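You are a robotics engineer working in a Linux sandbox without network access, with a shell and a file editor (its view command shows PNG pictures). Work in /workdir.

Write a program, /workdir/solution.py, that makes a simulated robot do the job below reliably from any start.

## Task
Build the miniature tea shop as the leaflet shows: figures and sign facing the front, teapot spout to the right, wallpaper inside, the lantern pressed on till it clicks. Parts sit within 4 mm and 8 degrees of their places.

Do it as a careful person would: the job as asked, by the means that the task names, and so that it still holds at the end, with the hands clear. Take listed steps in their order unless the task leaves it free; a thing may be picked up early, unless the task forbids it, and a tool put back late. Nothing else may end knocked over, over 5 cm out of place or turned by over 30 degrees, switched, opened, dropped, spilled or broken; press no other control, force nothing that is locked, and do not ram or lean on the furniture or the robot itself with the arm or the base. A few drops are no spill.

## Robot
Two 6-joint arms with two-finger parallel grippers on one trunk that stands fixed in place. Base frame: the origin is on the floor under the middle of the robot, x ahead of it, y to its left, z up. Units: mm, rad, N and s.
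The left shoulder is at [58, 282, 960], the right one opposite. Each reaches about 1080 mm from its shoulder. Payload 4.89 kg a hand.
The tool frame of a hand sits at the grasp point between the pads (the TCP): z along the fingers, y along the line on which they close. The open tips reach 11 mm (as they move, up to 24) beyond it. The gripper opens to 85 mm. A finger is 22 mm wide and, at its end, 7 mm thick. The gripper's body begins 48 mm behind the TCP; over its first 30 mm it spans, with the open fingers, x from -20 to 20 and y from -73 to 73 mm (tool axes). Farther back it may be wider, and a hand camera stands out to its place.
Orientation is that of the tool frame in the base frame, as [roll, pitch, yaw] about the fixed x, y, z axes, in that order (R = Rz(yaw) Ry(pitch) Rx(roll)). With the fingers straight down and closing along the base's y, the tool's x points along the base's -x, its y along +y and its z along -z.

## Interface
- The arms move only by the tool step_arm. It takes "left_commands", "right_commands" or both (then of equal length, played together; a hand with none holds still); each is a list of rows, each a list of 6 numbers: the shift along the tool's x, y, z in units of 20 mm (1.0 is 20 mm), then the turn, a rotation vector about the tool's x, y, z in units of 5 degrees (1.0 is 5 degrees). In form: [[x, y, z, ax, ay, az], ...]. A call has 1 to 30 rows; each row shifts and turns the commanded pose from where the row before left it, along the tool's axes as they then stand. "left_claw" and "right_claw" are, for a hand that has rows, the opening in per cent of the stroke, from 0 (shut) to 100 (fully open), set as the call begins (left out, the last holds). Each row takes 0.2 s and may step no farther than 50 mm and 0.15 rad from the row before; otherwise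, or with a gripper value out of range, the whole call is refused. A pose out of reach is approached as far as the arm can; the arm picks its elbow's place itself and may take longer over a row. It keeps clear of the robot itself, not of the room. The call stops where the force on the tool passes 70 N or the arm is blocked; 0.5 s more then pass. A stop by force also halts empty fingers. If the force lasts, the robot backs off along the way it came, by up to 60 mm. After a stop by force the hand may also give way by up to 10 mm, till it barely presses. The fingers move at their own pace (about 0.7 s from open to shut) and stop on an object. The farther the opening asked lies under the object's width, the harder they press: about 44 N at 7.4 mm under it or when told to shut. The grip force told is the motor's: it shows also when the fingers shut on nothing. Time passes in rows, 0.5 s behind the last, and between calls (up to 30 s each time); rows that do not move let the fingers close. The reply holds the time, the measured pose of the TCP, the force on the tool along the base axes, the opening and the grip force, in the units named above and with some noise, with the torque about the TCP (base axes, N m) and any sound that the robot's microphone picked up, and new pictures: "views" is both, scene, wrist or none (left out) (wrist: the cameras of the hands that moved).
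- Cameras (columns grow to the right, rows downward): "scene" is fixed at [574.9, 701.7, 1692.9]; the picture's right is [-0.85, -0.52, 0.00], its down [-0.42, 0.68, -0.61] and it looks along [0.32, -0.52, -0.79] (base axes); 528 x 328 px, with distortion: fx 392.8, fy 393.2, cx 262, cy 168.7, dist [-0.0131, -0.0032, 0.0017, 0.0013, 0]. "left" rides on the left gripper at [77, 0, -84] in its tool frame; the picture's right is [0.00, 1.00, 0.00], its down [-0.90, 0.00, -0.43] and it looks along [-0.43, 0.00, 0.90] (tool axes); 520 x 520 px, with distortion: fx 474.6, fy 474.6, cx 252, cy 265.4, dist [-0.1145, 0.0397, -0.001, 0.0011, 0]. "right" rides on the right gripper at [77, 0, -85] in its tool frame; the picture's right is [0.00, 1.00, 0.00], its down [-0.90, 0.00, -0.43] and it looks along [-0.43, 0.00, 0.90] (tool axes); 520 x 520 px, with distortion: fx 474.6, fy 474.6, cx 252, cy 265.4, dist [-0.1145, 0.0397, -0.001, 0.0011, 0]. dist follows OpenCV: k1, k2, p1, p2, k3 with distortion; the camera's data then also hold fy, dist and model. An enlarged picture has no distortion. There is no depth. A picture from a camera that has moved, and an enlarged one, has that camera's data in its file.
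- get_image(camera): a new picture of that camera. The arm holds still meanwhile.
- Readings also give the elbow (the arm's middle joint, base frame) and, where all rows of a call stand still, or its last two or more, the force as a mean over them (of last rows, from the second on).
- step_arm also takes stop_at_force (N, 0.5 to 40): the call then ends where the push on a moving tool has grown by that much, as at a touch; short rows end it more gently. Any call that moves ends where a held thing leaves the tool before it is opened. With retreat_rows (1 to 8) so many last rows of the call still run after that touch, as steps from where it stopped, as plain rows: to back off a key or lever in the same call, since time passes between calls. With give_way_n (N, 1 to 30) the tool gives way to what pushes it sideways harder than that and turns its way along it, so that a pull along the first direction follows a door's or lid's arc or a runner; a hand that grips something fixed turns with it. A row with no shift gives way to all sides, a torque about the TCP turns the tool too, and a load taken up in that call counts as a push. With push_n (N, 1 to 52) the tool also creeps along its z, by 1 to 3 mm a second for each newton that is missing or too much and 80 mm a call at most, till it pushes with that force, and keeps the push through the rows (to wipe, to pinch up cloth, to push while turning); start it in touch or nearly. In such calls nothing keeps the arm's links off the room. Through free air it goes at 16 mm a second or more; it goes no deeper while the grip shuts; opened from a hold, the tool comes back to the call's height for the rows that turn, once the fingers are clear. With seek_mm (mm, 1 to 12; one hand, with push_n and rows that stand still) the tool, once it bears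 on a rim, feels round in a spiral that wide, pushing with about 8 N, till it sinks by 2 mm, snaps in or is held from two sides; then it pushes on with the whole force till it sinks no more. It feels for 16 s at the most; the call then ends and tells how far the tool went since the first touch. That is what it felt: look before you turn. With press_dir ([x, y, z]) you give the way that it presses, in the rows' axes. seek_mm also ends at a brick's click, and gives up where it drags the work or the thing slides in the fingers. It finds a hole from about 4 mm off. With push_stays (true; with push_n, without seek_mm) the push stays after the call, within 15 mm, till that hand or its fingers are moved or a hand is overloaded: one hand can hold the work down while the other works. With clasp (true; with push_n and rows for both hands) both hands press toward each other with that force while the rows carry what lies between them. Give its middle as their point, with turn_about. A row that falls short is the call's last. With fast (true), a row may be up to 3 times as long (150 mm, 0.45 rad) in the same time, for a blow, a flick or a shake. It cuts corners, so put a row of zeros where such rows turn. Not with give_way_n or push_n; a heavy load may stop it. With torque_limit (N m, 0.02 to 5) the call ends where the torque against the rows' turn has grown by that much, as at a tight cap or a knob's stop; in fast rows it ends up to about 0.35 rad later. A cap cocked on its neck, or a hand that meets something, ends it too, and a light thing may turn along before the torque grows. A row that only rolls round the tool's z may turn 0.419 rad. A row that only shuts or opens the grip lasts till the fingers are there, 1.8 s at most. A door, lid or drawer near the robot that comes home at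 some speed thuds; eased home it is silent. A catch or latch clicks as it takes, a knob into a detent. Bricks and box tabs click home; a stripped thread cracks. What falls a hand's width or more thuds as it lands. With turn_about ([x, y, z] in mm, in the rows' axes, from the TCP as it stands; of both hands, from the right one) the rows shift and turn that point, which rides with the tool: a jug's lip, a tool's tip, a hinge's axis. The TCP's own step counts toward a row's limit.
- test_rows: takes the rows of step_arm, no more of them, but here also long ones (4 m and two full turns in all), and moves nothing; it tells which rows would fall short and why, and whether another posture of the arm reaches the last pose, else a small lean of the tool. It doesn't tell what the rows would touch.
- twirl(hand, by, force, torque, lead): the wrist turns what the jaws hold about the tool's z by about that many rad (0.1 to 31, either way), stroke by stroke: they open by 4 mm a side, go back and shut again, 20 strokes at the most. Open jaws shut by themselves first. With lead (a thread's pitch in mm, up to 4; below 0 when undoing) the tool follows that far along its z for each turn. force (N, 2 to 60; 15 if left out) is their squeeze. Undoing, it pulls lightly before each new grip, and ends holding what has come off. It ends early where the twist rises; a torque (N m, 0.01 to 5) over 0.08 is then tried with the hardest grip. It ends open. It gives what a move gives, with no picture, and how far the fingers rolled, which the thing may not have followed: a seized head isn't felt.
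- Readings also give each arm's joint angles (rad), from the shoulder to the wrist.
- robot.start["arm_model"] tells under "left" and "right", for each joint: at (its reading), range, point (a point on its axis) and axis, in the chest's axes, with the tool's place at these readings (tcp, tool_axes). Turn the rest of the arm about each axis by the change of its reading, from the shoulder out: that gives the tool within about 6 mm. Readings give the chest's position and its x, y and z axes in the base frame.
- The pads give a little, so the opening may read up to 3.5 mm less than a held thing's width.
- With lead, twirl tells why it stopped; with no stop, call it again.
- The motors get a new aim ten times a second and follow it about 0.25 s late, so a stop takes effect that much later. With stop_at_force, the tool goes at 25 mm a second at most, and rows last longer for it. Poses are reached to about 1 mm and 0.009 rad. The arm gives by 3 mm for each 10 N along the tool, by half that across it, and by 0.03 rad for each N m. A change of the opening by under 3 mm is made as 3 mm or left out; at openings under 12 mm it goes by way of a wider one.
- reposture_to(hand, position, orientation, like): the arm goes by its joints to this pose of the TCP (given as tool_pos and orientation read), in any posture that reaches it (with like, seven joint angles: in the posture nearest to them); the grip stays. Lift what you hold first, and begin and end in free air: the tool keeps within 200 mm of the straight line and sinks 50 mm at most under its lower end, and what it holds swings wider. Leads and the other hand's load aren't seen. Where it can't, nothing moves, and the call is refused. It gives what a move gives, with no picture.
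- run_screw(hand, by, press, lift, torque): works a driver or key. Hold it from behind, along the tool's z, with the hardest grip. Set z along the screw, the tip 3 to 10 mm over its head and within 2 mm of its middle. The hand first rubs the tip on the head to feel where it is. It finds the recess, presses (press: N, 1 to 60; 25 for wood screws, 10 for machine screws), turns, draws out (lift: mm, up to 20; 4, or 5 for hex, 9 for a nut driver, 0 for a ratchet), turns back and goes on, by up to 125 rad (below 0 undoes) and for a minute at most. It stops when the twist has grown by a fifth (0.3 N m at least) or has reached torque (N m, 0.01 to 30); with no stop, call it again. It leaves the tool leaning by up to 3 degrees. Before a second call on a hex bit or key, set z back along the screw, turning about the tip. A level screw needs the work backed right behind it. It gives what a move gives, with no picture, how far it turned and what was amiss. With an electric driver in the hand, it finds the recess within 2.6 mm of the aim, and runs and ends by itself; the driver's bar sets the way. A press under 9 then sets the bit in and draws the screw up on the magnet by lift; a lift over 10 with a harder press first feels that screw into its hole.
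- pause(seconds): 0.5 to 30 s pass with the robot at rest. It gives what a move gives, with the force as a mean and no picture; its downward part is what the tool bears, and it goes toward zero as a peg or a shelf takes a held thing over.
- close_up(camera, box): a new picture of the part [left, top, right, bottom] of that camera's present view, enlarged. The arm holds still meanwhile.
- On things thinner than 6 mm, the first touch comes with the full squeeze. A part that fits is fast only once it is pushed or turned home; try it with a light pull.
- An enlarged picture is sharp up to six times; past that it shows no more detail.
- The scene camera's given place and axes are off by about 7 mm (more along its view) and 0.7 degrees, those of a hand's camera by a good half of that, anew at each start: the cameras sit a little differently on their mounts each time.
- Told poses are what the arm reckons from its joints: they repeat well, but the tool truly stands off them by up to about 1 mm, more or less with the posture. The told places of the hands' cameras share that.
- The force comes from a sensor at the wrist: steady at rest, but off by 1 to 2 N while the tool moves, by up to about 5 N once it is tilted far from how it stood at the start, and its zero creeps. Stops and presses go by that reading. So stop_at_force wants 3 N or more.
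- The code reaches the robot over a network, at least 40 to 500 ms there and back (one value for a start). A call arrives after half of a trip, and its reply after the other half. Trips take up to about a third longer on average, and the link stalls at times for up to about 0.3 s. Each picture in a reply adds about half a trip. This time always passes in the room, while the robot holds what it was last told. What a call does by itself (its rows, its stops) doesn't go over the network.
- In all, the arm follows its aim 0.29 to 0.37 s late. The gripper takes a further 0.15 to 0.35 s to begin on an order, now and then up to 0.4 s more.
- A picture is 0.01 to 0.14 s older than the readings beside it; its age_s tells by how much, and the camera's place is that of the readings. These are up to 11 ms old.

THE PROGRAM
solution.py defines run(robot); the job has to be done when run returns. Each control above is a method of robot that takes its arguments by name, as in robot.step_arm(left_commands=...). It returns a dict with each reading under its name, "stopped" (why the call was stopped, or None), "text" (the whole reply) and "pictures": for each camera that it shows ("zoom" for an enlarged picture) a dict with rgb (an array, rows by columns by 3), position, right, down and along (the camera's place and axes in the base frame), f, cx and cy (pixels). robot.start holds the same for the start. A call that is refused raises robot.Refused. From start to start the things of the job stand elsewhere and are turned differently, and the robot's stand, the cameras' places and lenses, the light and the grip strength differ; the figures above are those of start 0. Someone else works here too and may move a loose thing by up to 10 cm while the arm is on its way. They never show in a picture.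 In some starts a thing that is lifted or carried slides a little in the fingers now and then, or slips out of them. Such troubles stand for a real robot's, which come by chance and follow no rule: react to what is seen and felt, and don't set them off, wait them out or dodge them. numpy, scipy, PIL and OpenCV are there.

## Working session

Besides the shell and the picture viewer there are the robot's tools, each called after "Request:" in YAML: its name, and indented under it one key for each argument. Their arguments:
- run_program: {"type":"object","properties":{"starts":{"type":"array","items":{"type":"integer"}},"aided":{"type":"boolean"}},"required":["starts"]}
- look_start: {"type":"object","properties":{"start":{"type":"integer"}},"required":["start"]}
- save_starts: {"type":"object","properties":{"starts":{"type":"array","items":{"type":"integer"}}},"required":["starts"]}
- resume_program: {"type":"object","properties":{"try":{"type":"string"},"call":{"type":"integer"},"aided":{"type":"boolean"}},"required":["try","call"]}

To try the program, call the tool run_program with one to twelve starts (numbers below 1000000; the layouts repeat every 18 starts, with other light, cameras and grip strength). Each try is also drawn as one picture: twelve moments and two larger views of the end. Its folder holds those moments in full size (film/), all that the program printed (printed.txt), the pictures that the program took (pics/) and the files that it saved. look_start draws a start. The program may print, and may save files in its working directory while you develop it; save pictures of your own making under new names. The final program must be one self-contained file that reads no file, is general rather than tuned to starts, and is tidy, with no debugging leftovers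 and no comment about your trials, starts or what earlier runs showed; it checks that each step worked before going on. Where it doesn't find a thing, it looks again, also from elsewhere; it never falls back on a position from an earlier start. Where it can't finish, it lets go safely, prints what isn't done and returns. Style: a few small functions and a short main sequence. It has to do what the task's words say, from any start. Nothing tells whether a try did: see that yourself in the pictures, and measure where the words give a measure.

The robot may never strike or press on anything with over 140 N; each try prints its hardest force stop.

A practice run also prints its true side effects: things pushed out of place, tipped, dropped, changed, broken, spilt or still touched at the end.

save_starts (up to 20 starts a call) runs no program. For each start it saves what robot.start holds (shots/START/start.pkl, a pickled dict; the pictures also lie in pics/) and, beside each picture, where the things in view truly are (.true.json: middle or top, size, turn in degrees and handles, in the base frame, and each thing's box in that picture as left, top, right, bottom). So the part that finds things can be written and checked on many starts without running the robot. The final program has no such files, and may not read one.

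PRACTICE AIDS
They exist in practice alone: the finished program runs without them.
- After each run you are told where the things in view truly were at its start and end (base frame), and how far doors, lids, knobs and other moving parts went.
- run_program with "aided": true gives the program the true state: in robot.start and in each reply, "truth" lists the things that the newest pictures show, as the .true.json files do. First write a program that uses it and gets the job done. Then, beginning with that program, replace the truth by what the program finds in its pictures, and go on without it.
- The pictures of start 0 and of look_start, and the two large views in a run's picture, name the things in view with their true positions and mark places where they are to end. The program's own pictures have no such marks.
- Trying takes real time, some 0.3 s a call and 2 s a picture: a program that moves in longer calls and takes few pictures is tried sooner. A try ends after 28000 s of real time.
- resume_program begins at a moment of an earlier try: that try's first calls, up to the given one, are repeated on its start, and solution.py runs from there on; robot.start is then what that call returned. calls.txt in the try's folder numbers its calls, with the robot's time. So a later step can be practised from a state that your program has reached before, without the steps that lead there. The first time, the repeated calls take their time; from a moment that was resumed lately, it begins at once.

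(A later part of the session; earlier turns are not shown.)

```bash
cd /workdir; sed -n 1760,2144p solution.py
```

```text
            self.study(thing)
        if thing.base:
            if not sits(thing.kind, thing.local, meant):
                thing.lose(thing.at)
                raise Trouble(f'the {thing.kind} does not sit right')
            thing.local = meant

    def carry(self, thing, plan, step=None):
        """Moves a thing by a plan, to a spot on the table or into a step's seat."""
        support, load = step and self.support(step), None
        seat = inv(support.at) @ plan.goal if step else plan.goal
        self.seize(thing, plan)
        try:
            load = self.take(thing, plan)
            self.deliver(load, plan, plan.goal, *((support, step.engage, step.berth) if step else ()))
        except Trouble:
            if still_holds(plan) and load:
                self.put_back(load, plan)
            else:
                thing.lose(plan.arm.tool @ inv(plan.grip))
                self.let_go(plan)
            raise
        self.let_go(plan)
        thing.local, thing.base = seat, support
        self.confirm(thing, plan.arm)

    # ---- making room and getting within reach

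    def free_places(self, thing, keep_off):
        """Places on the table with room for the thing and the fingers, each with a cost."""
        taken, places = [footprint(other) for other in self.others(thing)] + list(keep_off), []
        yaws = [yaw_of(thing.at), *range(0, SYMMETRY[thing.kind], 45)]
        shapes = [footprint(Thing(thing.kind, place(yaw=yaw))) for yaw in yaws]
        widened = [[outline_of(shape, margin=margin) for margin in (10, 16, 24, 32)] for shape in shapes]
        radius, low, high = np.linalg.norm(widened[0][-1], axis=1).max(), self.table.min(0), self.table.max(0)
        for spot in np.float32(list(product(np.arange(low[0], high[0], 15), np.arange(low[1], high[1], 15)))):
            gaps = [distance_to(other, spot) for other in taken]
            if distance_to(self.table, spot) > -12 or min(gaps) < 25:
                continue
            around = [other for other, gap in zip(taken, gaps) if gap < radius]
            for yaw, shape, wider in zip(yaws, shapes, widened):
                room = sum(not any(overlap(outline + spot, other) for other in around) for outline in wider)
                if room and max(distance_to(self.table, spot + corner / 2) for corner in shape[::len(shape) // 4]) < 5:
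                    cost = np.linalg.norm(spot - thing.at[:2, 3]) / 300 + 0.1 * (yaw != yaws[0]) - 0.4 * room
                    places.append((cost, place(*spot, TABLE, yaw)))
        return places

    def leads_on(self, thing, terrain):
        """Whether a thing can be taken from its place to its seat in one grip."""
        step = next(step for step in self.undone(STEPS) if step.kind == thing.kind)
        plan = best_plan(self.arms, thing, self.support(step).at @ step.seat, terrain, terrain, step.rise)
        return plan and plan.cost < ROUGH

    def relay_plan(self, thing, step=None, keep_off=()):
        """A plan that puts a thing on a free spot; with a step, one from where it can be taken to its seat."""
        before, after = Terrain(self.others()), Terrain(self.others(thing))
        seat, arms = step and self.support(step).at @ step.seat, [self.nearest_arm(thing.at[:2, 3])]
        if step:
            arms.append(min(self.arms, key=lambda arm: reach_cost(arm, thing.kind, seat)))

        def handiness(entry):
            return entry[0] + max(0, max(np.linalg.norm(arm.base - entry[1][:2, 3]) for arm in arms) - 860) / 40

        for _, goal in sorted(self.free_places(thing, keep_off), key=handiness)[:400:3]:
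            plan = best_plan(self.arms, thing, goal, before, after)
            if plan and (not step or self.leads_on(Thing(thing.kind, plan.goal), after)):
                return plan
        raise Trouble(f'there is no way to move the {thing.kind}')

    def rests(self, thing, terrain):
        """Groups of places where a fallen thing could be put down, the upright first; and if they are in the rack."""
        kind, taken = thing.kind, [footprint(other) for other in self.others(thing)]

        def unhandiness(spot):
            room = min(90, 70 - distance_to(self.table, spot), *(distance_to(other, spot) for other in taken))
            arm = self.nearest_arm(self.rack.at[:2, 3] if kind in SLOTS else spot)
            return (max(0, np.linalg.norm(arm.base - spot) - 760) / 50 + np.linalg.norm(spot - thing.middle[:2]) / 400
                    - room / 25)

        grid = np.array(list(product(*(np.arange(*ends, 25) for ends in AREA))))
        spots = sorted((spot for spot in grid if distance_to(self.table, spot) < -15), key=unhandiness)[:12]
        attitudes = [(place(), range(0, 360, 30))] + list(product(LYING, ([90], [270], [0], [180])))
        for racked, (attitude, yaws) in product((True, False), attitudes):
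            if racked and kind in SLOTS and abs(attitude[2, 1]) < 0.5:
                stands = [self.rack.at @ place(x, y, 0, yaw) for x, y in SLOTS[kind] for yaw in yaws if yaw in ALONG]
            elif not racked and (kind not in SLOTS or lean_of(attitude)):
                stands = [place(*spot, TABLE, yaw) for spot in spots for yaw in yaws]
            else:
                continue
            goals = np.reshape(stands, (-1, 4, 4)) @ resting(kind, attitude)
            yield raised(goals[terrain.depths(goals, cage(kind))[2] < 1], -RACK_SLOT * racked), racked

    def rescue_plan(self, thing):
        """The first of the fewest moves that stand a fallen thing up: a plan, and a step if it goes into the rack."""
        def cheapest(goals, racked):
            step = Step(thing.kind, None, RACK_SLOT, on='rack') if racked else None
            plans = [(turning_plan(options, goals, terrain), cost, first) for options, cost, first in starts]
            return min(((place(8) @ plan.goal, cost + plan.cost - 2 * racked, first or (plan, step))
                        for plan, cost, first in plans if plan), key=lambda route: route[1], default=None)

        terrain, routes = Terrain(self.others(thing)), [(thing.at, 0, None)]
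        (stands, racked), *rests = self.rests(thing, terrain)
        handy = [at for at in stands if racked and self.leads_on(Thing(thing.kind, at), terrain)]
        while any(routes):
            starts = [(pickups(self.arms, Thing(thing.kind, at), terrain), *way) for at, *way in filter(None, routes)]
            done = cheapest(handy, racked) or cheapest(stands, racked)
            if done:
                return done[2]
            routes = [cheapest(*rest) for rest in rests]
            rests = [rest for rest, route in zip(rests, routes) if not route]
        return None

    def stand_up(self):
        """Sets upright what has fallen, beginning with the uppermost thing that the fingers can get at."""
        for _ in range(8):
            fallen = sorted((thing for thing in self.loose() if thing.fallen), key=lambda thing: -thing.middle[2])
            if not fallen:
                return
            for thing in fallen:
                rescue = self.rescue_plan(thing)
                if rescue:
                    self.carry(thing, *rescue)
                    break
            else:
                self.shove(fallen[0])
        raise Trouble('not all that has fallen stays upright')

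    def shove(self, thing):
        """Pushes a thing with the shut finger tips to where it can be picked up."""
        arm, start, shift = shoving_plan(self.arms, thing, self.others(thing))
        self.park(self.partner(arm))
        self.travel(arm, raised(start, 30), opening=0)
        if not arm.go(start, step=5, stop_at_force=5):
            arm.go(shift @ start, step=5, stop_at_force=5)
            thing.at = shift @ thing.at
        self.trace(thing, arm)

    def drawing_plan(self, slab, handles, goal):
        """The handle nearest to the slab's middle that a hand can take, and the plan for that."""
        before, after, move = Terrain(self.others()), Terrain([]), goal @ inv(slab.at)
        for handle in sorted(handles, key=lambda thing: np.linalg.norm((thing.at - slab.at)[:2, 3])):
            plan = best_plan(self.arms, handle, move @ handle.at, before, after, any_way_round=False)
            if plan and plan.cost < ROUGH:
                return handle, plan
        raise Trouble(f'there is no grip to draw the {slab.kind} by')

    def clear_way(self, slab, goal):
        """Takes the loose parts out of a slab's way, and looks whether anything has been moved meanwhile."""
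        def obstacles():
            return [thing for thing in self.loose() if not thing.base and overlap(footprint(thing), lane)]

        start, lane = slab.at, swept(slab, goal, 10)
        if not obstacles():
            return
        for thing in obstacles():
            self.orient(thing)
            self.carry(thing, self.relay_plan(thing, keep_off=[lane]))
        self.take_stock()
        if obstacles() or footprint_shift(slab, start) > 12:
            raise Trouble(f'the way for the {slab.kind} is not as planned')

    def slide(self, slab, handles, goal):
        """Clears the way, then draws the floor or the rack over the table by something fixed in it."""
        if footprint_shift(slab, goal) < 8:
            return
        self.clear_way(slab, goal)
        handle, plan = self.drawing_plan(slab, handles, goal)
        self.seize(handle, plan)
        arm, start = plan.arm, plan.arm.tool
        arm.follow([at @ inv(slab.at) @ arm.aim for at in stages(slab.at, goal, 30)[1:]], stop_at_force=25)
        slab.at = upright(arm.tool @ inv(start) @ slab.at, slab.at[2, 3])
        self.let_go(plan)
        self.study(slab)
        if footprint_shift(slab, goal) > 15:
            raise Trouble(f'the {slab.kind} did not come along')

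    def wall_cost(self, rack, floor):
        """How hard it is to bring the remaining walls from the rack to the floor, with those at these places."""
        pairs = zip(self.undone(WALLS), self.loose('long wall', 'short wall'))
        return sum(min(60, 3 * reach_cost(self.left, step.kind, rack @ wall.local, floor @ step.seat))
                   for step, wall in pairs if wall.base is self.rack)

    def floor_goal(self):
        """The place for the floor that has the open seats within reach, with the least to be cleared away."""
        seats = [step.seat for step in self.undone(FURNISHINGS + [LAMP])]
        effort = 1 if self.loose('counter') else 30  # the counter covers the best handle
        loose = [(footprint(thing), 4 if thing.kind == 'awning' else 1) for thing in self.loose() if not thing.base]
        drawn = place(-110) @ self.rack.at
        rack, rack_lane = footprint(self.rack), swept(self.rack, drawn, 5)
        gap = min(6, min(distance_to(a, corner) for a, b in permutations([rack, footprint(self.floor)])
                         for corner in b) - 1)
        best = (np.inf, self.floor.at)
        for x, y, turn in product(range(0, -221, -10), range(-120, 121, 15), (0, -14, 14, -28, 28)):
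            moved, stays = Thing('floor', place(x, y) @ self.floor.at @ place(yaw=turn)), x == y == turn == 0
            shape, lane = footprint(moved), swept(self.floor, moved.at, 10)
            if not stays and (overlap(swept(self.floor, moved.at, gap), rack)
                              or lane[:, 0].min() < self.table[:, 0].min() - 10):
                continue
            cost = 3 * overlap(shape, rack_lane) + (not stays) * (
                effort + np.hypot(x, y) / 300 + abs(turn) / 30 + sum(n for other, n in loose if overlap(other, lane)))
            for seat in seats:
                beyond = np.linalg.norm(self.right.base - (moved.at @ seat)[:2, 3]) - 890
                cost += min(1.5, (max(beyond, 0) / 130) ** 2)
            if cost < best[0]:
                cost += self.wall_cost(drawn, moved.at) + 3 * reach_cost(self.left, 'awning', moved.at @ AWNING.seat)
            if cost < best[0]:
                best = (cost, moved.at)
        return best[1]

    def rack_goal(self):
        """The place for the rack that has the walls within reach."""
        best = (np.inf, self.rack.at)
        for x, y in product(range(0, -171, -10), range(-30, 91, 15)):
            goal, stays = place(x, y) @ self.rack.at, x == y == 0
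            if not stays and overlap(swept(self.rack, goal, 5), footprint(self.floor)):
                continue
            blocked = any(overlap(swept(self.rack, goal, 10), footprint(thing)) for thing in self.loose('awning'))
            cost = (not stays) * (1 + np.hypot(x, y) / 300 + 3 * blocked)
            cost += self.wall_cost(goal, self.floor.at)
            if cost < best[0]:
                best = (cost, goal)
        return best[1]

    # ---- the steps

    def fetch_floor(self):
        keyed = [thing for thing in self.fitted.values() if thing.kind in BOXES]
        self.slide(self.floor, [self.floor] + keyed, self.floor_goal())

    def move_rack(self, goal=None):
        self.slide(self.rack, self.loose('sign'), self.rack_goal() if goal is None else goal)

    def direct_plan(self, thing, step):
        after = Terrain(self.others(thing))
        plan = best_plan(self.arms, thing, self.support(step).at @ step.seat,
                         after if lean_of(thing.at) > 2 else Terrain(self.others()), after, step.rise)
        return plan if plan and plan.cost < ROUGH else None

    def bring_within_reach(self, thing, step):
        if thing.base is not self.rack:
            return self.carry(thing, self.relay_plan(thing, step))
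        self.move_rack()
        change_of_slot = not self.direct_plan(thing, step) and self.rescue_plan(thing)
        if change_of_slot:
            self.carry(thing, *change_of_slot)

    def install(self, step):
        thing, support = self.loose(step.kind)[0], self.support(step)
        self.orient(thing)
        if not (thing.base is support and sits(thing.kind, thing.local, step.seat)):
            if not self.direct_plan(thing, step):
                self.bring_within_reach(thing, step)
            plan = self.direct_plan(thing, step)
            if not plan:
                raise Trouble(f'there is no grip that brings the {thing.kind} to its seat')
            for arm in self.arms:
                arm.heard.clear()
            self.carry(thing, plan, step)
        if step.kind == 'lantern':
            self.press_lantern(thing)
            self.join_lamp()
        else:
            self.fitted[step] = thing

    def build_up_to(self, last):
        """Does a step, and before it any earlier one that has come undone."""
        for step in self.undone(STEPS[:STEPS.index(last) + 1]):
            self.install(step)

    def complete(self, last):
        self.build_up_to(last)
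        self.check_shop()

    def press_lantern(self, lantern):
        """Presses on the lantern's cap with the shut finger tips, harder and harder, till it clicks."""
        cap = apply(lantern.at, (0, 0, 28))
        poses = np.array([hand_pose(*cap, yaw, tilt) @ place(-9 * np.sign(tilt), 0, -tip_reach(0))
                          for tilt in TILTS for yaw in range(0, 360, 20)])
        costs = [Terrain(self.others()).costs(arm, raised(poses, 4), (0,)) + np.arange(len(poses)) / 30
                 for arm in self.arms]
        side, index = np.unravel_index(np.argmin(costs), np.shape(costs))
        arm, pose = self.arms[side], poses[index]
        self.park(self.partner(arm))
        self.travel(arm, raised(pose, 30), opening=0)
        arm.go(raised(pose, -3), step=3, stop_at_force=5)
        for force in (15, 25, 35, 45, 52):
            if not self.clicked:
                arm.press(force)
        arm.lift(HOVER, step=10)
        if not self.clicked:
            raise Trouble('the lantern did not click')

    @property
    def clicked(self):
        return any(word in sound for arm in self.arms for sound in arm.heard for word in ('snap', 'click'))

    def join_lamp(self):
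        """From the click on, the lantern and its post count as one thing."""
        self.things = [thing for thing in self.things if thing.kind not in ('lamp post', 'lantern')]
        self.things.append(Thing('lamp', LAMP.seat, self.floor))
        self.fitted = {step: thing for step, thing in self.fitted.items() if thing in self.things}

    def withdraw(self):
        """Takes the hands up from the work and aside; one may have to wait for the other."""
        for arm in self.arms:
            if arm.tool[2, 3] < TABLE + 200:
                arm.lift(HOVER, step=15)
        for arm in self.arms * 2:
            with suppress(Trouble):
                self.park(arm)

    def attempt(self, action, *arguments):
        """Does one part of the job; after a mishap it looks the table over and begins that part again."""
        for tries_left in reversed(range(TRIES)):
            try:
                if tries_left < TRIES - 1 and self.table is not None:
                    self.review()
                return action(*arguments)
            except Trouble as trouble:
                print(f'Mishap: {trouble}.')
                self.withdraw()
                if not tries_left:
                    raise


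def holds(plan):
    return plan.width - 4.5 < plan.arm.opening < plan.width + 3


def still_holds(plan):
    plan.arm.send([STILL])
    return holds(plan)


def pull_free(arm, load):
    """Lifts a load a little. If it is so heavy that its support must hang on it, it is set back and straightened."""
    level = hand_pose(*arm.coordinates(arm.aim)[:5])
    foot = place(*((arm.aim - level) @ load.held)[:3, 3]) @ level @ load.held
    for start in [arm.aim] + [foot @ place(roll=roll) @ inv(load.held) for roll in (0, 2, -2)]:
        if arm.follow(arm.path([arm.aim, start, backed(start, 16)], 4)):
            raise Trouble(f'the {load.thing.kind} slipped out of the fingers')
        if arm.tare - arm.reading('force')[2] < 3.8:
            return
        arm.go(start, step=4)
    raise Trouble(f'the {load.thing.kind} is jammed')


def leeway(kind):
    """How a fitted part may have moved: the long wall leans in its slot, a figure turns on its peg."""
    if kind == 'long wall':
        return 3, 0, 0, 3, 0, 0
    return 3, 3, 0, 0, 0, 12 if kind in ROLLING else 4 * (SYMMETRY[kind] > 0)


def sits(kind, at, meant, shift=3.0, angle=5.0):
    """Whether a thing's foot is within the shift, and its turn and lean are within the angle, of what is meant."""
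    off, foot = inv(meant) @ at, foot_of(kind)
    turn = wrap(yaw_of(off), SYMMETRY[kind]) if SYMMETRY[kind] else 0
    off = off @ place(yaw=turn - yaw_of(off))
    return np.linalg.norm(apply(off, foot) - foot, axis=1).max() < shift and max(abs(turn), lean_of(off)) < angle


def build(shop):
    shop.attempt(shop.survey)
    shop.attempt(shop.fetch_floor)
    for step in FURNISHINGS:
        shop.attempt(shop.build_up_to, step)
    shop.attempt(shop.complete, LAMP)
    shop.attempt(shop.take_stock)
    rack_home = shop.rack.at
    shop.attempt(shop.move_rack)
    for step in WALLS:
        shop.attempt(shop.build_up_to, step)
    shop.attempt(shop.move_rack, rack_home)
    shop.attempt(shop.build_up_to, AWNING)
    shop.attempt(shop.complete, SIGN)


def run(robot):
    shop = Workshop(robot)
    try:
        build(shop)
    except Trouble as trouble:
        print(f'Stopped: {trouble}. Not fitted: {", ".join(thing.kind for thing in shop.loose())}.')
    shop.withdraw()
```

```bash
cd /workdir; ls runs/042_start247/pics | head -60 | tr '\n' ' '; echo; ls runs/042_start247/pics | sort -n | tail -40 | tr '\n' ' '; cat runs/042_start247/pics/$(ls runs/042_start247/pics | grep json | tail -1); tail -60 runs/042_start247/calls.txt | cut -c1-200; cat dev/debug.py; cat dev/trace.py
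```

```text
000_left.json 000_left.png 000_right.json 000_right.png 000_scene.json 000_scene.png 005_right.json 005_right.png 008_right.json 008_right.png 012_right.json 012_right.png 017_left.json 017_left.png 019_left.json 019_left.png 023_left.json 023_left.png 027_left.json 027_left.png 030_left.json 030_left.png 032_left.json 032_left.png 037_left.json 037_left.png 040_left.json 040_left.png 042_left.json 042_left.png 045_left.json 045_left.png 050_right.json 050_right.png 052_right.json 052_right.png 055_right.json 055_right.png 059_right.json 059_right.png 062_right.json 062_right.png 064_right.json 064_right.png 067_right.json 067_right.png 072_left.json 072_left.png 084_left.json 084_left.png 087_left.json 087_left.png 089_left.json 089_left.png 093_right.json 093_right.png 099_right.json 099_right.png 104_right.json 104_right.png 
722_left.json 722_left.png 724_left.json 724_left.png 726_left.json 726_left.png 733_left.json 733_left.png 737_left.json 737_left.png 746_left.json 746_left.png 748_left.json 748_left.png 750_left.json 750_left.png 753_left.json 753_left.png 761_left.json 761_left.png 766_left.json 766_left.png 768_right.json 768_right.png 770_right.json 770_right.png 781_left.json 781_left.png 783_left.json 783_left.png 785_left.json 785_left.png 788_left.json 788_left.png 790_left.json 790_left.png 792_left.json 792_left.png 794_left.json 794_left.png {"position": [829.8, 8.8, 1170.8], "right": [-0.8594, -0.5114, -0.0023], "down": [-0.4981, 0.836, 0.2302], "along": [-0.1158, 0.199, -0.9731], "f": 474.6, "cx": 252.0, "cy": 265.4, "fy": 474.6, "dist": [-0.1145, 0.0397, -0.001, 0.0011, 0], "model": "radial", "age_s": 0.048}678 1834.2 s step_arm
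679 1834.5 s get_image
680 1836.9 s step_arm
681 1838.2 s step_arm
682 1841.5 s step_arm
683 1843.4 s step_arm
684 1845.0 s step_arm
685 1846.5 s step_arm
686 1853.6 s step_arm
687 1856.1 s step_arm
688 1856.4 s get_image
689 1861.7 s step_arm
690 1862.0 s get_image
691 1867.8 s step_arm
692 1868.1 s get_image
693 1877.2 s step_arm
694 1880.2 s step_arm
695 1880.4 s get_image
696 1881.8 s step_arm
697 1884.5 s step_arm
698 1885.8 s step_arm
699 1887.1 s step_arm
700 1888.3 s step_arm
701 1890.2 s step_arm
702 1890.4 s get_image
703 1892.9 s step_arm
704 1894.5 s step_arm
705 1901.5 s step_arm
706 1902.8 s step_arm
707 1903.0 s get_image
708 1908.9 s step_arm
709 1909.2 s get_image
710 1912.3 s step_arm
711 1912.5 s get_image
712 1917.7 s step_arm
713 1920.0 s step_arm
714 1921.2 s step_arm
715 1922.5 s step_arm
716 1926.2 s step_arm
717 1928.0 s step_arm
718 1929.7 s step_arm
719 1931.2 s step_arm
720 1938.3 s step_arm
721 1940.5 s step_arm
722 1940.8 s get_image
723 1946.5 s step_arm
724 1946.8 s get_image
725 1952.5 s step_arm
726 1952.7 s get_image
727 1960.6 s step_arm
728 1965.2 s step_arm
729 1965.5 s get_image
730 1969.3 s step_arm
731 1969.6 s get_image
732 1975.3 s step_arm
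733 1975.5 s get_image
734 1981.2 s step_arm
735 1981.4 s get_image
736 1989.9 s step_arm
737 1991.2 s step_arm


# ======== dev harness ========
import pickle, sys, time, traceback, copy, os, warnings; warnings.simplefilter("ignore")
np.set_printoptions(suppress=True, precision=1, linewidth=220)
_log = open('log.txt', 'w')
_S = dict(calls=0, pics=[], shop=None, depth=0, truth=None, t=0)
def LOG(*a):
    print(f"[{_S['calls']}|{_S['t']:.0f}]" + ' ' * _S['depth'], *a, file=_log, flush=True)
def _fmt(v):
    if isinstance(v, Thing): return f'{v.kind}{_fmt(v.at) if v.known else None}'
    if isinstance(v, Load): return 'L' + str(np.r_[v.held[:3, 3]].round(1))
    if isinstance(v, Arm): return v.name
    if isinstance(v, Step): return v.kind
    if isinstance(v, Plan):
        g = Rotation.from_matrix((v.grip @ DOWN)[:3, :3]).as_euler('xyz', degrees=True)
        return f'Plan({v.cost:.1f} {v.arm.name} w{v.width} yaw{g[2]:.0f} tilt{-g[1]:.0f} x{v.grip[0,3]:.0f} ->{_fmt(v.goal)})'
    if isinstance(v, np.ndarray) and v.shape == (4, 4): return f'({v[0,3]:.1f},{v[1,3]:.1f},{v[2,3]:.1f},{yaw_of(v):.1f})'
    if isinstance(v, (list, tuple)): return '[' + ','.join(_fmt(x) for x in v[:22]) + ']'
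    if isinstance(v, (float, np.floating)): return f'{v:.2f}'
    if isinstance(v, (View, Terrain, Eye, Workshop)): return type(v).__name__[0]
    if isinstance(v, np.ndarray) and v.size > 6: return 'arr'
    return str(v)
class _Robot:
    def __init__(s, r): s.r, s.start, s.Refused = r, r.start, r.Refused
    def __getattr__(s, n):
        f = getattr(s.r, n)
        def g(**k):
            r = f(**k); _S['calls'] += 1; _S['t'] = r.get('time_s', _S['t'])
            if r.get('truth'): _S['tr'] = r['truth']
            if r.get('pictures'): _S['truth'] = r.get('truth'); _S['pic'] = list(r['pictures'].values())[0]
            odd = [l for l in r['text'].split('\n') if l and not l.startswith(('left', 'right', 'time', 'chest'))]
            h = 'left' if 'left_commands' in k else 'right'
            extra = {a: b for a, b in k.items() if 'commands' not in a and a != 'press_dir'}
            if n == 'step_arm' and (r['stopped'] or odd or 'push_n' in k or extra.get(h + '_claw') == 0):
                tail = [l for l in r['text'].split('\n') if l and not l.startswith(('left', 'right', 'time', 'chest'))]
                LOG('  ~', h, extra, 'pos', r[h + '_tool_pos'], 'F', r[h + '_force'], 'T', r[h + '_wrist_torque'], 'open', r[h + '_opening'], ' | '.join(tail).replace('the commanded pose', 'cp').replace('the force on the tool changed by as much as was asked; cp now lies on the row\'s line, as far along as the tool got', 'touch')[:260])
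            return r
        return g
def _trace(owner, name, result=True):
    f = getattr(owner, name) if owner else globals()[name]
    def g(*a, **k):
        args = [x for x in a if not isinstance(x, Workshop)]
        if result != 'only': LOG(name, *map(_fmt, args), *[f'{x}={_fmt(y)}' for x, y in k.items()])
        _S['depth'] += 1
        try: r = f(*a, **k)
        except Trouble as e:
            if not getattr(e, 'seen', 0): LOG('!! TROUBLE', e); e.seen = 1
            raise
        finally: _S['depth'] -= 1
        if result == 'only': LOG(name, *map(_fmt, args), '=', _fmt(r))
        elif result and r is not None: LOG(' =', _fmt(r))
        return r
    if owner: setattr(owner, name, g)
    else: globals()[name] = g
for _n in TRACE.split():
    if hasattr(Workshop, _n.rstrip('=')): _trace(Workshop, _n.rstrip('='), 'only' if _n.endswith('=') else True)
    elif _n.rstrip('=') in globals(): _trace(None, _n.rstrip('='), 'only' if _n.endswith('=') else True)
_look = Arm.look
def _look2(arm):
    v = _look(arm); shop = _S['shop']; fr = sys._getframe(1); names = []
    while fr and len(names) < 8: names.append(fr.f_code.co_name); fr = fr.f_back
    names = [n for n in names if n not in ('g', '<listcomp>')]
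    pic = dict(_S['pic']); pic['rgb'] = cv2.imencode('.png', pic['rgb'])[1]
    pickle.dump(dict(pic=pic, hand=arm.name, tool=arm.tool, opening=arm.opening, mount=arm.eye.mount, cast=arm.eye.cast, by=names, truth=_S['truth'], calls=_S['calls'],
                     things=[(t.kind, t.at, t.pieces is not MODELS[t.kind]) for t in shop.others()]), open(f'v{len(_S["pics"]):03d}.pkl', 'wb'))
    LOG(f'  pic v{len(_S["pics"]):03d}', arm.name, names[0]); _S['pics'].append(1)
    _check_truth(shop)
    return v
Arm.look = _look2
_init = Workshop.__init__
def _init2(shop, robot):
    _init(shop, robot); _S['shop'] = shop
Workshop.__init__ = _init2
def _checkpoint(shop, name):
    ix = lambda t: shop.things.index(t) if t in shop.things else None
    pickle.dump(dict(things=[(t.kind, t.local, ix(t.base)) for t in shop.things], fitted=[ix(t) for t in shop.fitted.values()], steps=[STEPS.index(s) for s in shop.fitted], table=shop.table,
                     eyes=[(a.eye.mount, a.eye.cast) for a in shop.arms], calls=_S['calls']), open(f'ck_{name}.pkl', 'wb'))
    LOG('checkpoint', name)
def _restore(robot, f):
    shop, c = Workshop(robot), pickle.load(open(f, 'rb'))
    shop.things[2:] = [Thing(k) for k, _, _ in c['things'][2:]]
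    for t, (k, local, base) in zip(shop.things, c['things']): t.local, t.base = local, None if base is None else shop.things[base]
    shop.fitted, shop.table = {STEPS[k]: shop.things[i] for k, i in zip(c.get('steps', range(99)), c['fitted'])}, c['table']
    for a, e in zip(shop.arms, c['eyes']): a.eye.mount, a.eye.cast = e
    _S['calls'] = c['calls']
    for a in shop.arms: a.swing = max(a.swing, (shop.table[:, 1] * a.side).max() + 225)
    return shop
_KIND={'shop floor':'floor','tea urn':'urn','cat figure':'cat','frog figure':'frog','rabbit figure':'rabbit','striped awning':'awning','shop sign':'sign','slotted wall block':'rack'}
def _kind(t):
    k = t['name'].replace('miniature ', '').replace('small ', ''); return _KIND.get(k, k)
def _mid(kind, at):
    p = apply(at, corners_of(kind)); return (p.min(0) + p.max(0)) / 2
def _true_off(kind, at):
    c = [t for t in _S['truth'] or [] if _kind(t) == kind]
    if not c: return None
    t = min(c, key=lambda t: np.linalg.norm(_mid(kind, at) - t['centre']))
    return np.r_[t['centre'] - _mid(kind, at), wrap(t['yaw'] - yaw_of(at), SYMMETRY[kind] or 1e-3), t['tilt']]
def _check_truth(shop):
    for th in shop.others():
        if th is _S.get('carried') or shop.table is None or th.kind in ('stool', 'short wall') and sum(_kind(t) == th.kind for t in _S['truth'] or []) < 2: continue
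        o = _true_off(th.kind, th.at)
        if o is not None and (abs(o[:3]).max() > 9 or o[4] > 5):
            if np.abs(_S.setdefault('told', {}).get(id(th), 0) - o).max() > 6: LOG('MOVED', _fmt(th), o)
            _S['told'][id(th)] = o
_take = Workshop.take
def _take2(shop, thing, plan):
    _S['carried'] = thing; return _take(shop, thing, plan)
Workshop.take = _take2
_confirm = Workshop.confirm
def _confirm2(shop, thing, arm):
    _S['carried'] = None; meant = thing.at
    try: _confirm(shop, thing, arm)
    finally: LOG('  placed', thing.kind, 'true-meant', _true_off(thing.kind, meant))
Workshop.confirm = _confirm2
_sits = sits
def sits(kind, at, meant, *a):
    r = _sits(kind, at, meant, *a)
    if not a: LOG('  sits', kind, r, untwist(inv(meant) @ at))
    return r
_inspect, _locate, _in_hand = Workshop.inspect, Workshop.locate, Workshop.in_hand
def _spy(f, store):
    def g(*a, **k):
        fit0, out = globals()['fit'], []
        def spy(*a, **k): out.append(fit0(*a, **k)); return out[-1]
        globals()['fit'] = spy
        try: r = f(*a, **k)
        finally: globals()['fit'] = fit0; _S.setdefault(store, []).append(round(max(o[1] for o in out), 2))
        _S[store + 'r'] = _S.get(store + 'r', []) + [r]
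        return r
    return g
Workshop.locate, Workshop.in_hand = _spy(_locate, 'loc'), _spy(_in_hand, 'inh')
def _inspect2(shop, arm, load, support, aside):
    old, oldheld, before = load.seen, load.held, support.at; _S.update(loc=[], inh=[], inhr=[])
    at = _inspect(shop, arm, load, support, aside)
    own = [] if load.thing.kind in SUNK else ['SLID' if load.seen is not old else 'still', untwist(inv(old) @ _S['inhr'][0])]
    LOG('  inspect', support.kind, untwist(inv(before) @ at), f"{(_S['loc'] or [0])[0]:.2f}", *own,
        *(['aside', untwist(inv(oldheld) @ load.held), _S['loc'][1:]] if len(_S['loc']) > 1 else []), _S['inh'], 'true', _true_off(load.thing.kind, arm.tool @ load.held))
    return at
Workshop.inspect = _inspect2
_lower = Workshop.lower
def _lower2(shop, arm, load, goal, engage):
    r = _lower(shop, arm, load, goal, engage); LOG('  lowered', load.thing.kind, r, untwist(inv(goal) @ arm.tool @ load.held)); return r
Workshop.lower = _lower2
_fu = fit_upright
def fit_upright(*a, **k):
    r = _fu(*a, **k); _S['merit'] = r.merit
    return r
_far = fit_any_way_round
def fit_any_way_round(sights, thing, *a):
    r = _far(sights, thing, *a)
    if sys._getframe(1).f_code.co_name in ('study', 'take_stock'): LOG('  way', thing.kind, f'm{r.merit:.2f}', untwist(inv(a[0]) @ r.at)[[0, 1, 5]], len(sights))
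    return r
_refit = Workshop.refit
def _refit2(shop, thing, views):
    b = thing.at; r = _refit(shop, thing, views); d = untwist(inv(b) @ thing.at)
    if len(views) == 1 or not r or thing.kind == 'rack' or abs(d).max() > 3: LOG('  refit', _fmt(thing), f"m{_S['merit']:.2f} d{d[[0, 1, 5]]}" + ('' if r else ' FAILED'))
    return r
Workshop.refit = _refit2
_install = Workshop.install
def _install2(shop, step):
    _checkpoint(shop, len(shop.fitted)); return _install(shop, step)
Workshop.install = _install2
_survey = Workshop.survey
def _survey2(shop):
    _survey(shop); _checkpoint(shop, 's'); LOG('mounts', *[untwist(a.eye.mount).round(2).tolist() for a in shop.arms]); LOG(_fmt(shop.things))
Workshop.survey = _survey2
_hunt, _ff = Workshop.hunt, fit_fallen
def fit_fallen(views, kind, known, area, *g):
    t0 = time.time(); r = _ff(views, kind, known, area, *g)
    LOG('  fallen?', kind, f'm{r.merit:.2f} n{r.count}', Thing(kind, r.at).middle, 'up', r.at[2, :3] * 10, 'lean', round(lean_of(r.at)), 'true', _true_off(kind, r.at), len(views), f'{time.time() - t0:.0f}s')
    return r
def _hunt2(shop, thing):
    _S['carried'] = thing; LOG('hunt', thing.kind, apply(thing.clue, middle_of(thing.kind))); _checkpoint(shop, f"h{_S['calls']}"); _hunt(shop, thing)
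    LOG('  hunted', _fmt(thing), thing.base and thing.base.kind, 'fallen' * thing.fallen); _S['carried'] = None
Workshop.hunt = _hunt2
_rp = Workshop.rescue_plan
def _eul(p): g = Rotation.from_matrix((p @ DOWN)[:3, :3]).as_euler('xyz', degrees=True); return f'y{g[2]:.0f}t{-g[1]:.0f}r{g[0]:.0f}'
def _rp2(shop, thing):
    _checkpoint(shop, f"r{_S['calls']}")
    r = _rp(shop, thing)
    if not r: return LOG('  rescue NONE')
    p, st = r
    LOG('  rescue', f'{p.arm.name} w{p.width} c{p.cost:.1f} {_eul(thing.at @ p.grip)}>{_eul(p.goal @ p.grip)}', _fmt(p.goal), 'up', p.goal[2, :3], 'R' if st else ''); return p, st
Workshop.rescue_plan = _rp2
_sp = shoving_plan
def shoving_plan(*a):
    r = _sp(*a); LOG('  rescue shove', r[0].name, _fmt(r[1]), _eul(r[1]), r[2][:2, 3]); return r
_pf = pull_free
def pull_free(arm, load):
    f, c = arm.tare, _S['calls']
    try: _pf(arm, load)
    finally: LOG('  weight', load.thing.kind, round(f - arm.reading('force')[2], 1), 'calls', _S['calls'] - c)
INJECT = {}
_travel = Workshop.travel
def _travel2(shop, arm, goal, load=None, opening=None):
    if not (load and INJECT.get(load.thing.kind) and load.thing not in _S.setdefault('dropped', [])): return _travel(shop, arm, goal, load, opening)
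    _S['dropped'].append(load.thing); part = INJECT[load.thing.kind].pop(0)
    def follow(poses, **k):
        del arm.follow; n = max(1, min(len(poses) - 1, int(part * len(poses))))
        s = arm.follow(poses[:n])
        if s: return s
        arm.follow(poses[n:n + 4], opening=arm.opening + 16); arm.grip(0)
        LOG('INJECTED DROP', load.thing.kind, _fmt(arm.tool)); return 'injected drop'
    arm.follow = follow
    return _travel(shop, arm, goal, load, opening)
Workshop.travel = _travel2
_run = run
def run(robot):
    t0 = time.time()
    try: (globals().get('experiment') or _run)(_Robot(robot))
    except Exception:
        LOG(traceback.format_exc()); print(traceback.format_exc()[-500:])
    LOG('end; real', round(time.time() - t0))
def _resume(robot, *cks):
    def gap(ck):
        run, name = ck.split(':'); c = pickle.load(open(f'/workdir/runs/{run}/ck_{name}.pkl', 'rb'))['calls']
        t = [float(l.split()[1]) for l in open(f'/workdir/runs/{run}/calls.txt') if l.split()[0] == str(c)]
        return abs(t[0] - robot.start['time_s'])
    ck = min(cks, key=gap); LOG('resumed', ck, gap(ck))
    return _restore(robot, '/workdir/runs/%s/ck_%s.pkl' % tuple(ck.split(':'))), ck

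TRACE = 'install slide study seize take_stock press_lantern relay_plan= floor_goal= rack_goal= learn_mount='
```

Request:
save_starts:
  starts: [247]

```text
shots/247: start.pkl, pics/000_scene.true.json, pics/000_right.true.json, pics/000_left.true.json
```

```bash
cd /workdir; python - <<'E'
import cv2,numpy as np
d='runs/042_start247/pics/'
fs=['017_left','019_left','023_left','761_left','768_right','770_right','781_left','783_left','785_left','788_left','790_left','792_left']
ims=[]
for f in fs:
    im=cv2.resize(cv2.imread(d+f+'.png'),(400,400),interpolation=cv2.INTER_AREA); cv2.putText(im,f,(3,14),0,.5,(0,255,255),1); ims.append(im)
cv2.imwrite('tmp/a.png',np.vstack([np.hstack(ims[i:i+4]) for i in range(0,12,4)]))
E
```

```text
(no output)
```

View /workdir/tmp/a.png

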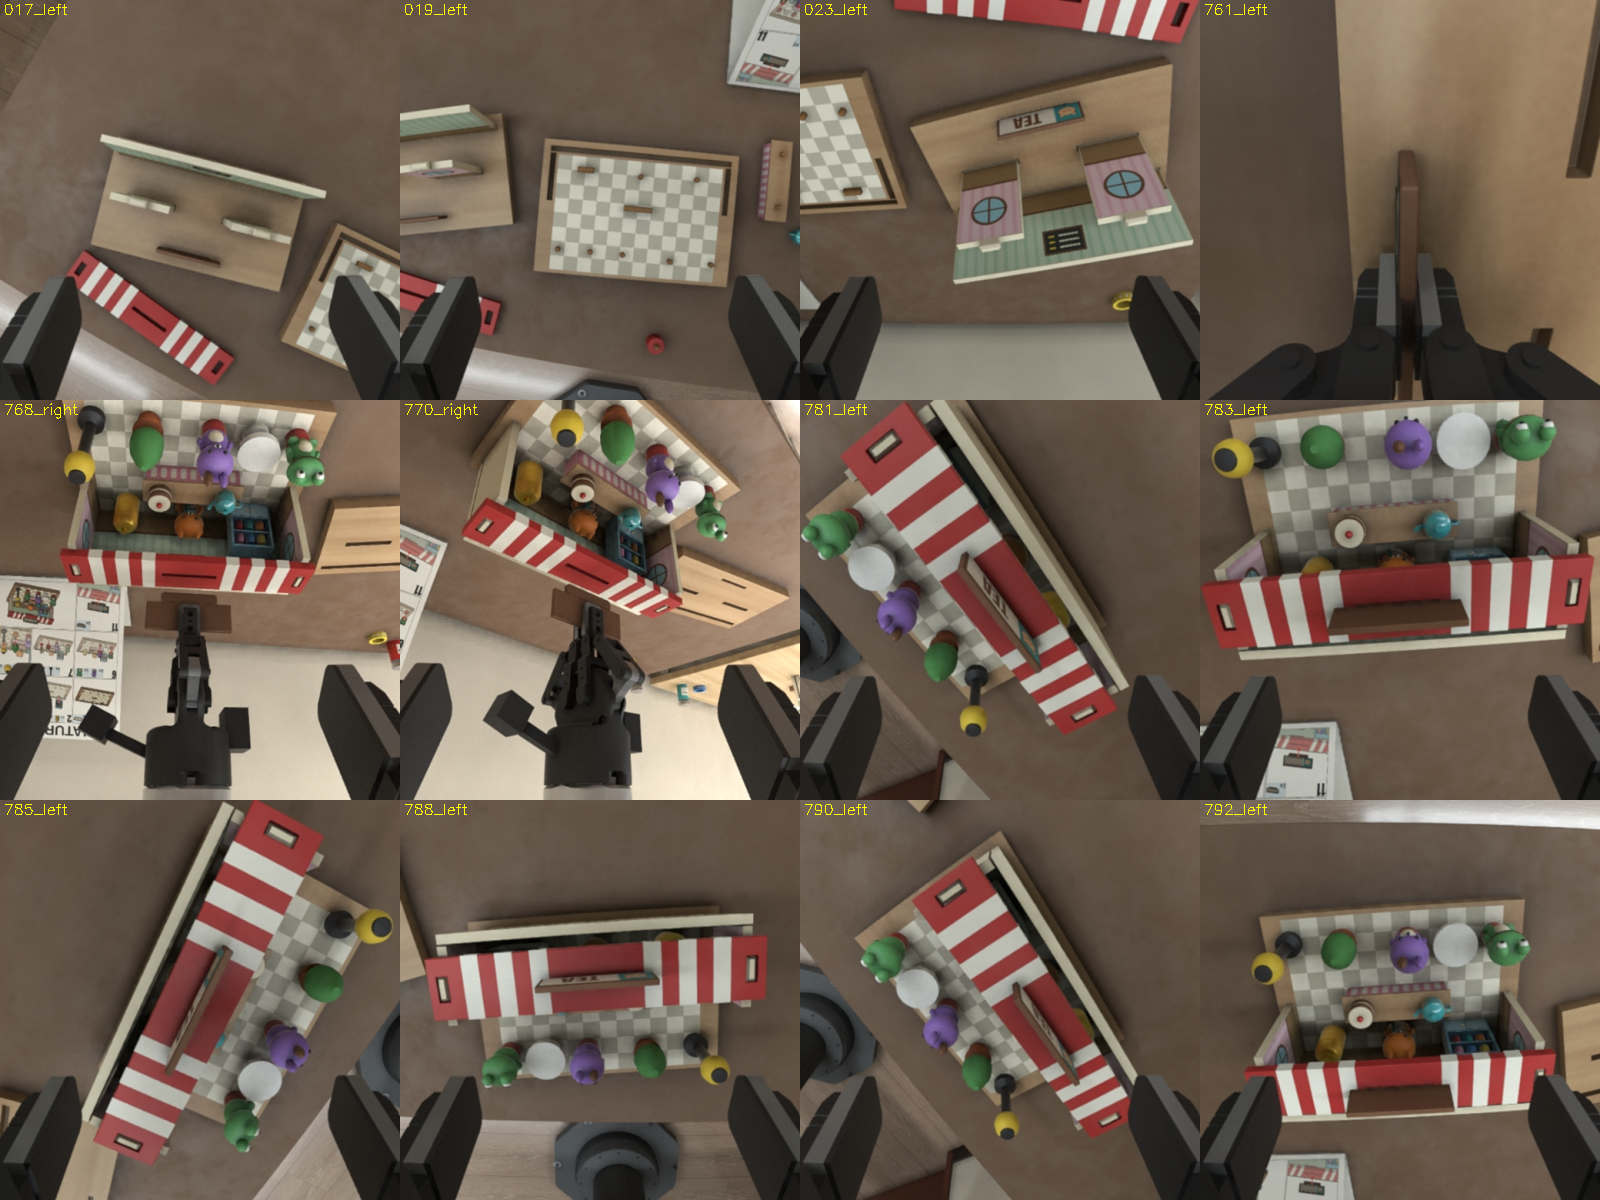

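```bash
cd /workdir; df -h . | tail -1; nproc; for r in 026 027 028 029 030 031 035 036 039 041 042; do echo $r $(ls -d runs/${r}_* | wc -l) $(ls runs/${r}_*/v*.pkl 2>/dev/null | wc -l) $(ls runs/${r}_*/pics/*.png 2>/dev/null | wc -l); done; cat dev/lib1.py | head -60; cat dev/ed.py; cat runs/042_start247/pics/000_left.json
```

```text
/dev/vda        252G   20G   62G  24% /
2
026 8 1930 0
027 8 1693 1717
028 12 2425 2461
029 12 2610 2646
030 12 0 2381
031 12 2890 2926
035 12 2595 2631
036 12 2534 2570
039 12 0 2453
041 12 2314 2350
042 12 0 2651
import numpy as np, cv2, pickle, time
from scipy.spatial.transform import Rotation as Rot

def rz(a): return Rot.from_euler('z', a, degrees=True).as_matrix()
def axes(yaw, pitch): return Rot.from_euler('yz', [180-pitch, yaw], degrees=True).as_matrix()
def wrap(a): return (a+180) % 360-180

def ik(hand, p, R):
    s = 1.0 if hand == 'left' else -1.0
    M = np.diag([1, s, 1])
    p = M @ (np.asarray(p, float) - [60, 420*s, 960]); R = M @ R @ np.diag([1, s, 1])
    z = R[:, 2]; W = p - 242*z
    rad = np.hypot(W[0], W[1])
    az = np.arctan2(W[1], W[0]) + np.arcsin(min(1, 134/rad))
    u = np.array([np.cos(az), np.sin(az), 0]); v = np.array([-np.sin(az), np.cos(az), 0])
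    a = np.cross(z, v); sn = np.linalg.norm(a); a /= sn
    P = W - 100*a
    r, h = P @ u, P[2]; d = np.hypot(r, h)
    q3 = np.arccos(np.clip((d*d-425**2-392**2)/(2*425*392), -1, 1))
    q1 = np.arctan2(r, h) - np.arctan2(392*np.sin(q3), 425+392*np.cos(q3))
    q4 = q1+q3-np.arctan2(-a[2], a @ u)
    q5 = np.arctan2(sn, -z @ v)
    q6 = np.arctan2(-a @ R[:, 1], -a @ R[:, 0])
    return np.array([-az, q1, q3, q4, q5, q6]), 817-d

def ok(hand, pose):
    q, m = ik(hand, pose[:3], axes(*pose[3:]))
    return m > 10 and abs(q[5]) < 2.98 and q[2] < 2.7 and 0.35 < q[4] < 2.8

def unwrap(hand, pose):
    s = 1 if hand == 'left' else -1
    q, _ = ik(hand, pose[:3], axes(*pose[3:]))
    guess = s*np.degrees(q[5]-q[0])
    return np.r_[pose[:3], guess+wrap(pose[3]-guess), pose[4]]

def line(a, b, step):
    d = b-a; n = max(1, int(np.ceil(max(np.linalg.norm(d[:3])/step, np.hypot(*d[3:])/7.5))))
    return [a+d*i/n for i in range(1, n+1)]

def route(hand, a, b, step):
    base = np.array([60, 420 if hand == 'left' else -420])
    for k in (0, 50, 100, 160, 230):
        via = [np.r_[p[:2]-(p[:2]-base)*k/np.linalg.norm(p[:2]-base), max(a[2], b[2]), p[3:]] for p in (a, b)] if k else []
        pts = [a]+via+[b]
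        path = [w for p, q in zip(pts, pts[1:]) for w in line(p, q, step)]
        if all(ok(hand, w) for w in path): return path
    print('NO ROUTE', hand, a, b); return []

class Arm:
    def __init__(s, robot, name):
        s.robot, s.name, s.r = robot, name, robot.start
        s.p, s.R = s.measured(); s.pose = np.r_[s.p, 0, 0]
    def measured(s):
        return np.array(s.r[s.name+'_tool_pos'], float), Rot.from_euler('xyz', s.r[s.name+'_orientation']).as_matrix()
    def rows(s, rows, claw=None, **kw):
        kw[s.name+'_commands'] = rows
        if claw is not None: kw[s.name+'_claw'] = claw
        s.r = s.robot.step_arm(**kw); return s.r
    def go(s, pose, claw=None, step=40., quiet=False, **kw):
        pose = np.array(pose, float)
def sub(f,a,b):
    s=open(f).read(); assert s.count(a)==1,(f,a,s.count(a)); open(f,'w').write(s.replace(a,b))
def between(f,a,b,new):
    s=open(f).read(); i=s.index(a); j=s.index(b,i); open(f,'w').write(s[:i]+new+s[j:])
H,M,V,Q,A,P,S,D=['/workdir/src/'+n+'.py' for n in '00_head 10_models 20_vision 25_search 30_arm 40_plan 50_shop'.split()]+['/workdir/dev/debug.py']
import glob
def _find(a):
    fs=[f for f in sorted(glob.glob('/workdir/src/*.py')) for _ in range(open(f).read().count(a))]
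    if len(fs)!=1: print('EDIT FAILED',len(fs),repr(a[:90])); return None
    return fs[0]
def rep(a,b):
    f=_find(a)
    if f: sub(f,a,b)
def span(a,b,new):
    f=_find(a)
    if f: between(f,a,b,new)
{"position": [580.5, 239.4, 1157.9], "right": [-0.0012, 1.0, 0.001], "down": [0.9028, 0.0006, 0.43], "along": [0.43, 0.0014, -0.9028], "f": 474.6, "cx": 252.0, "cy": 265.4, "fy": 474.6, "dist": [-0.1145, 0.0397, -0.001, 0.0011, 0], "model": "radial", "age_s": 0.032}
```

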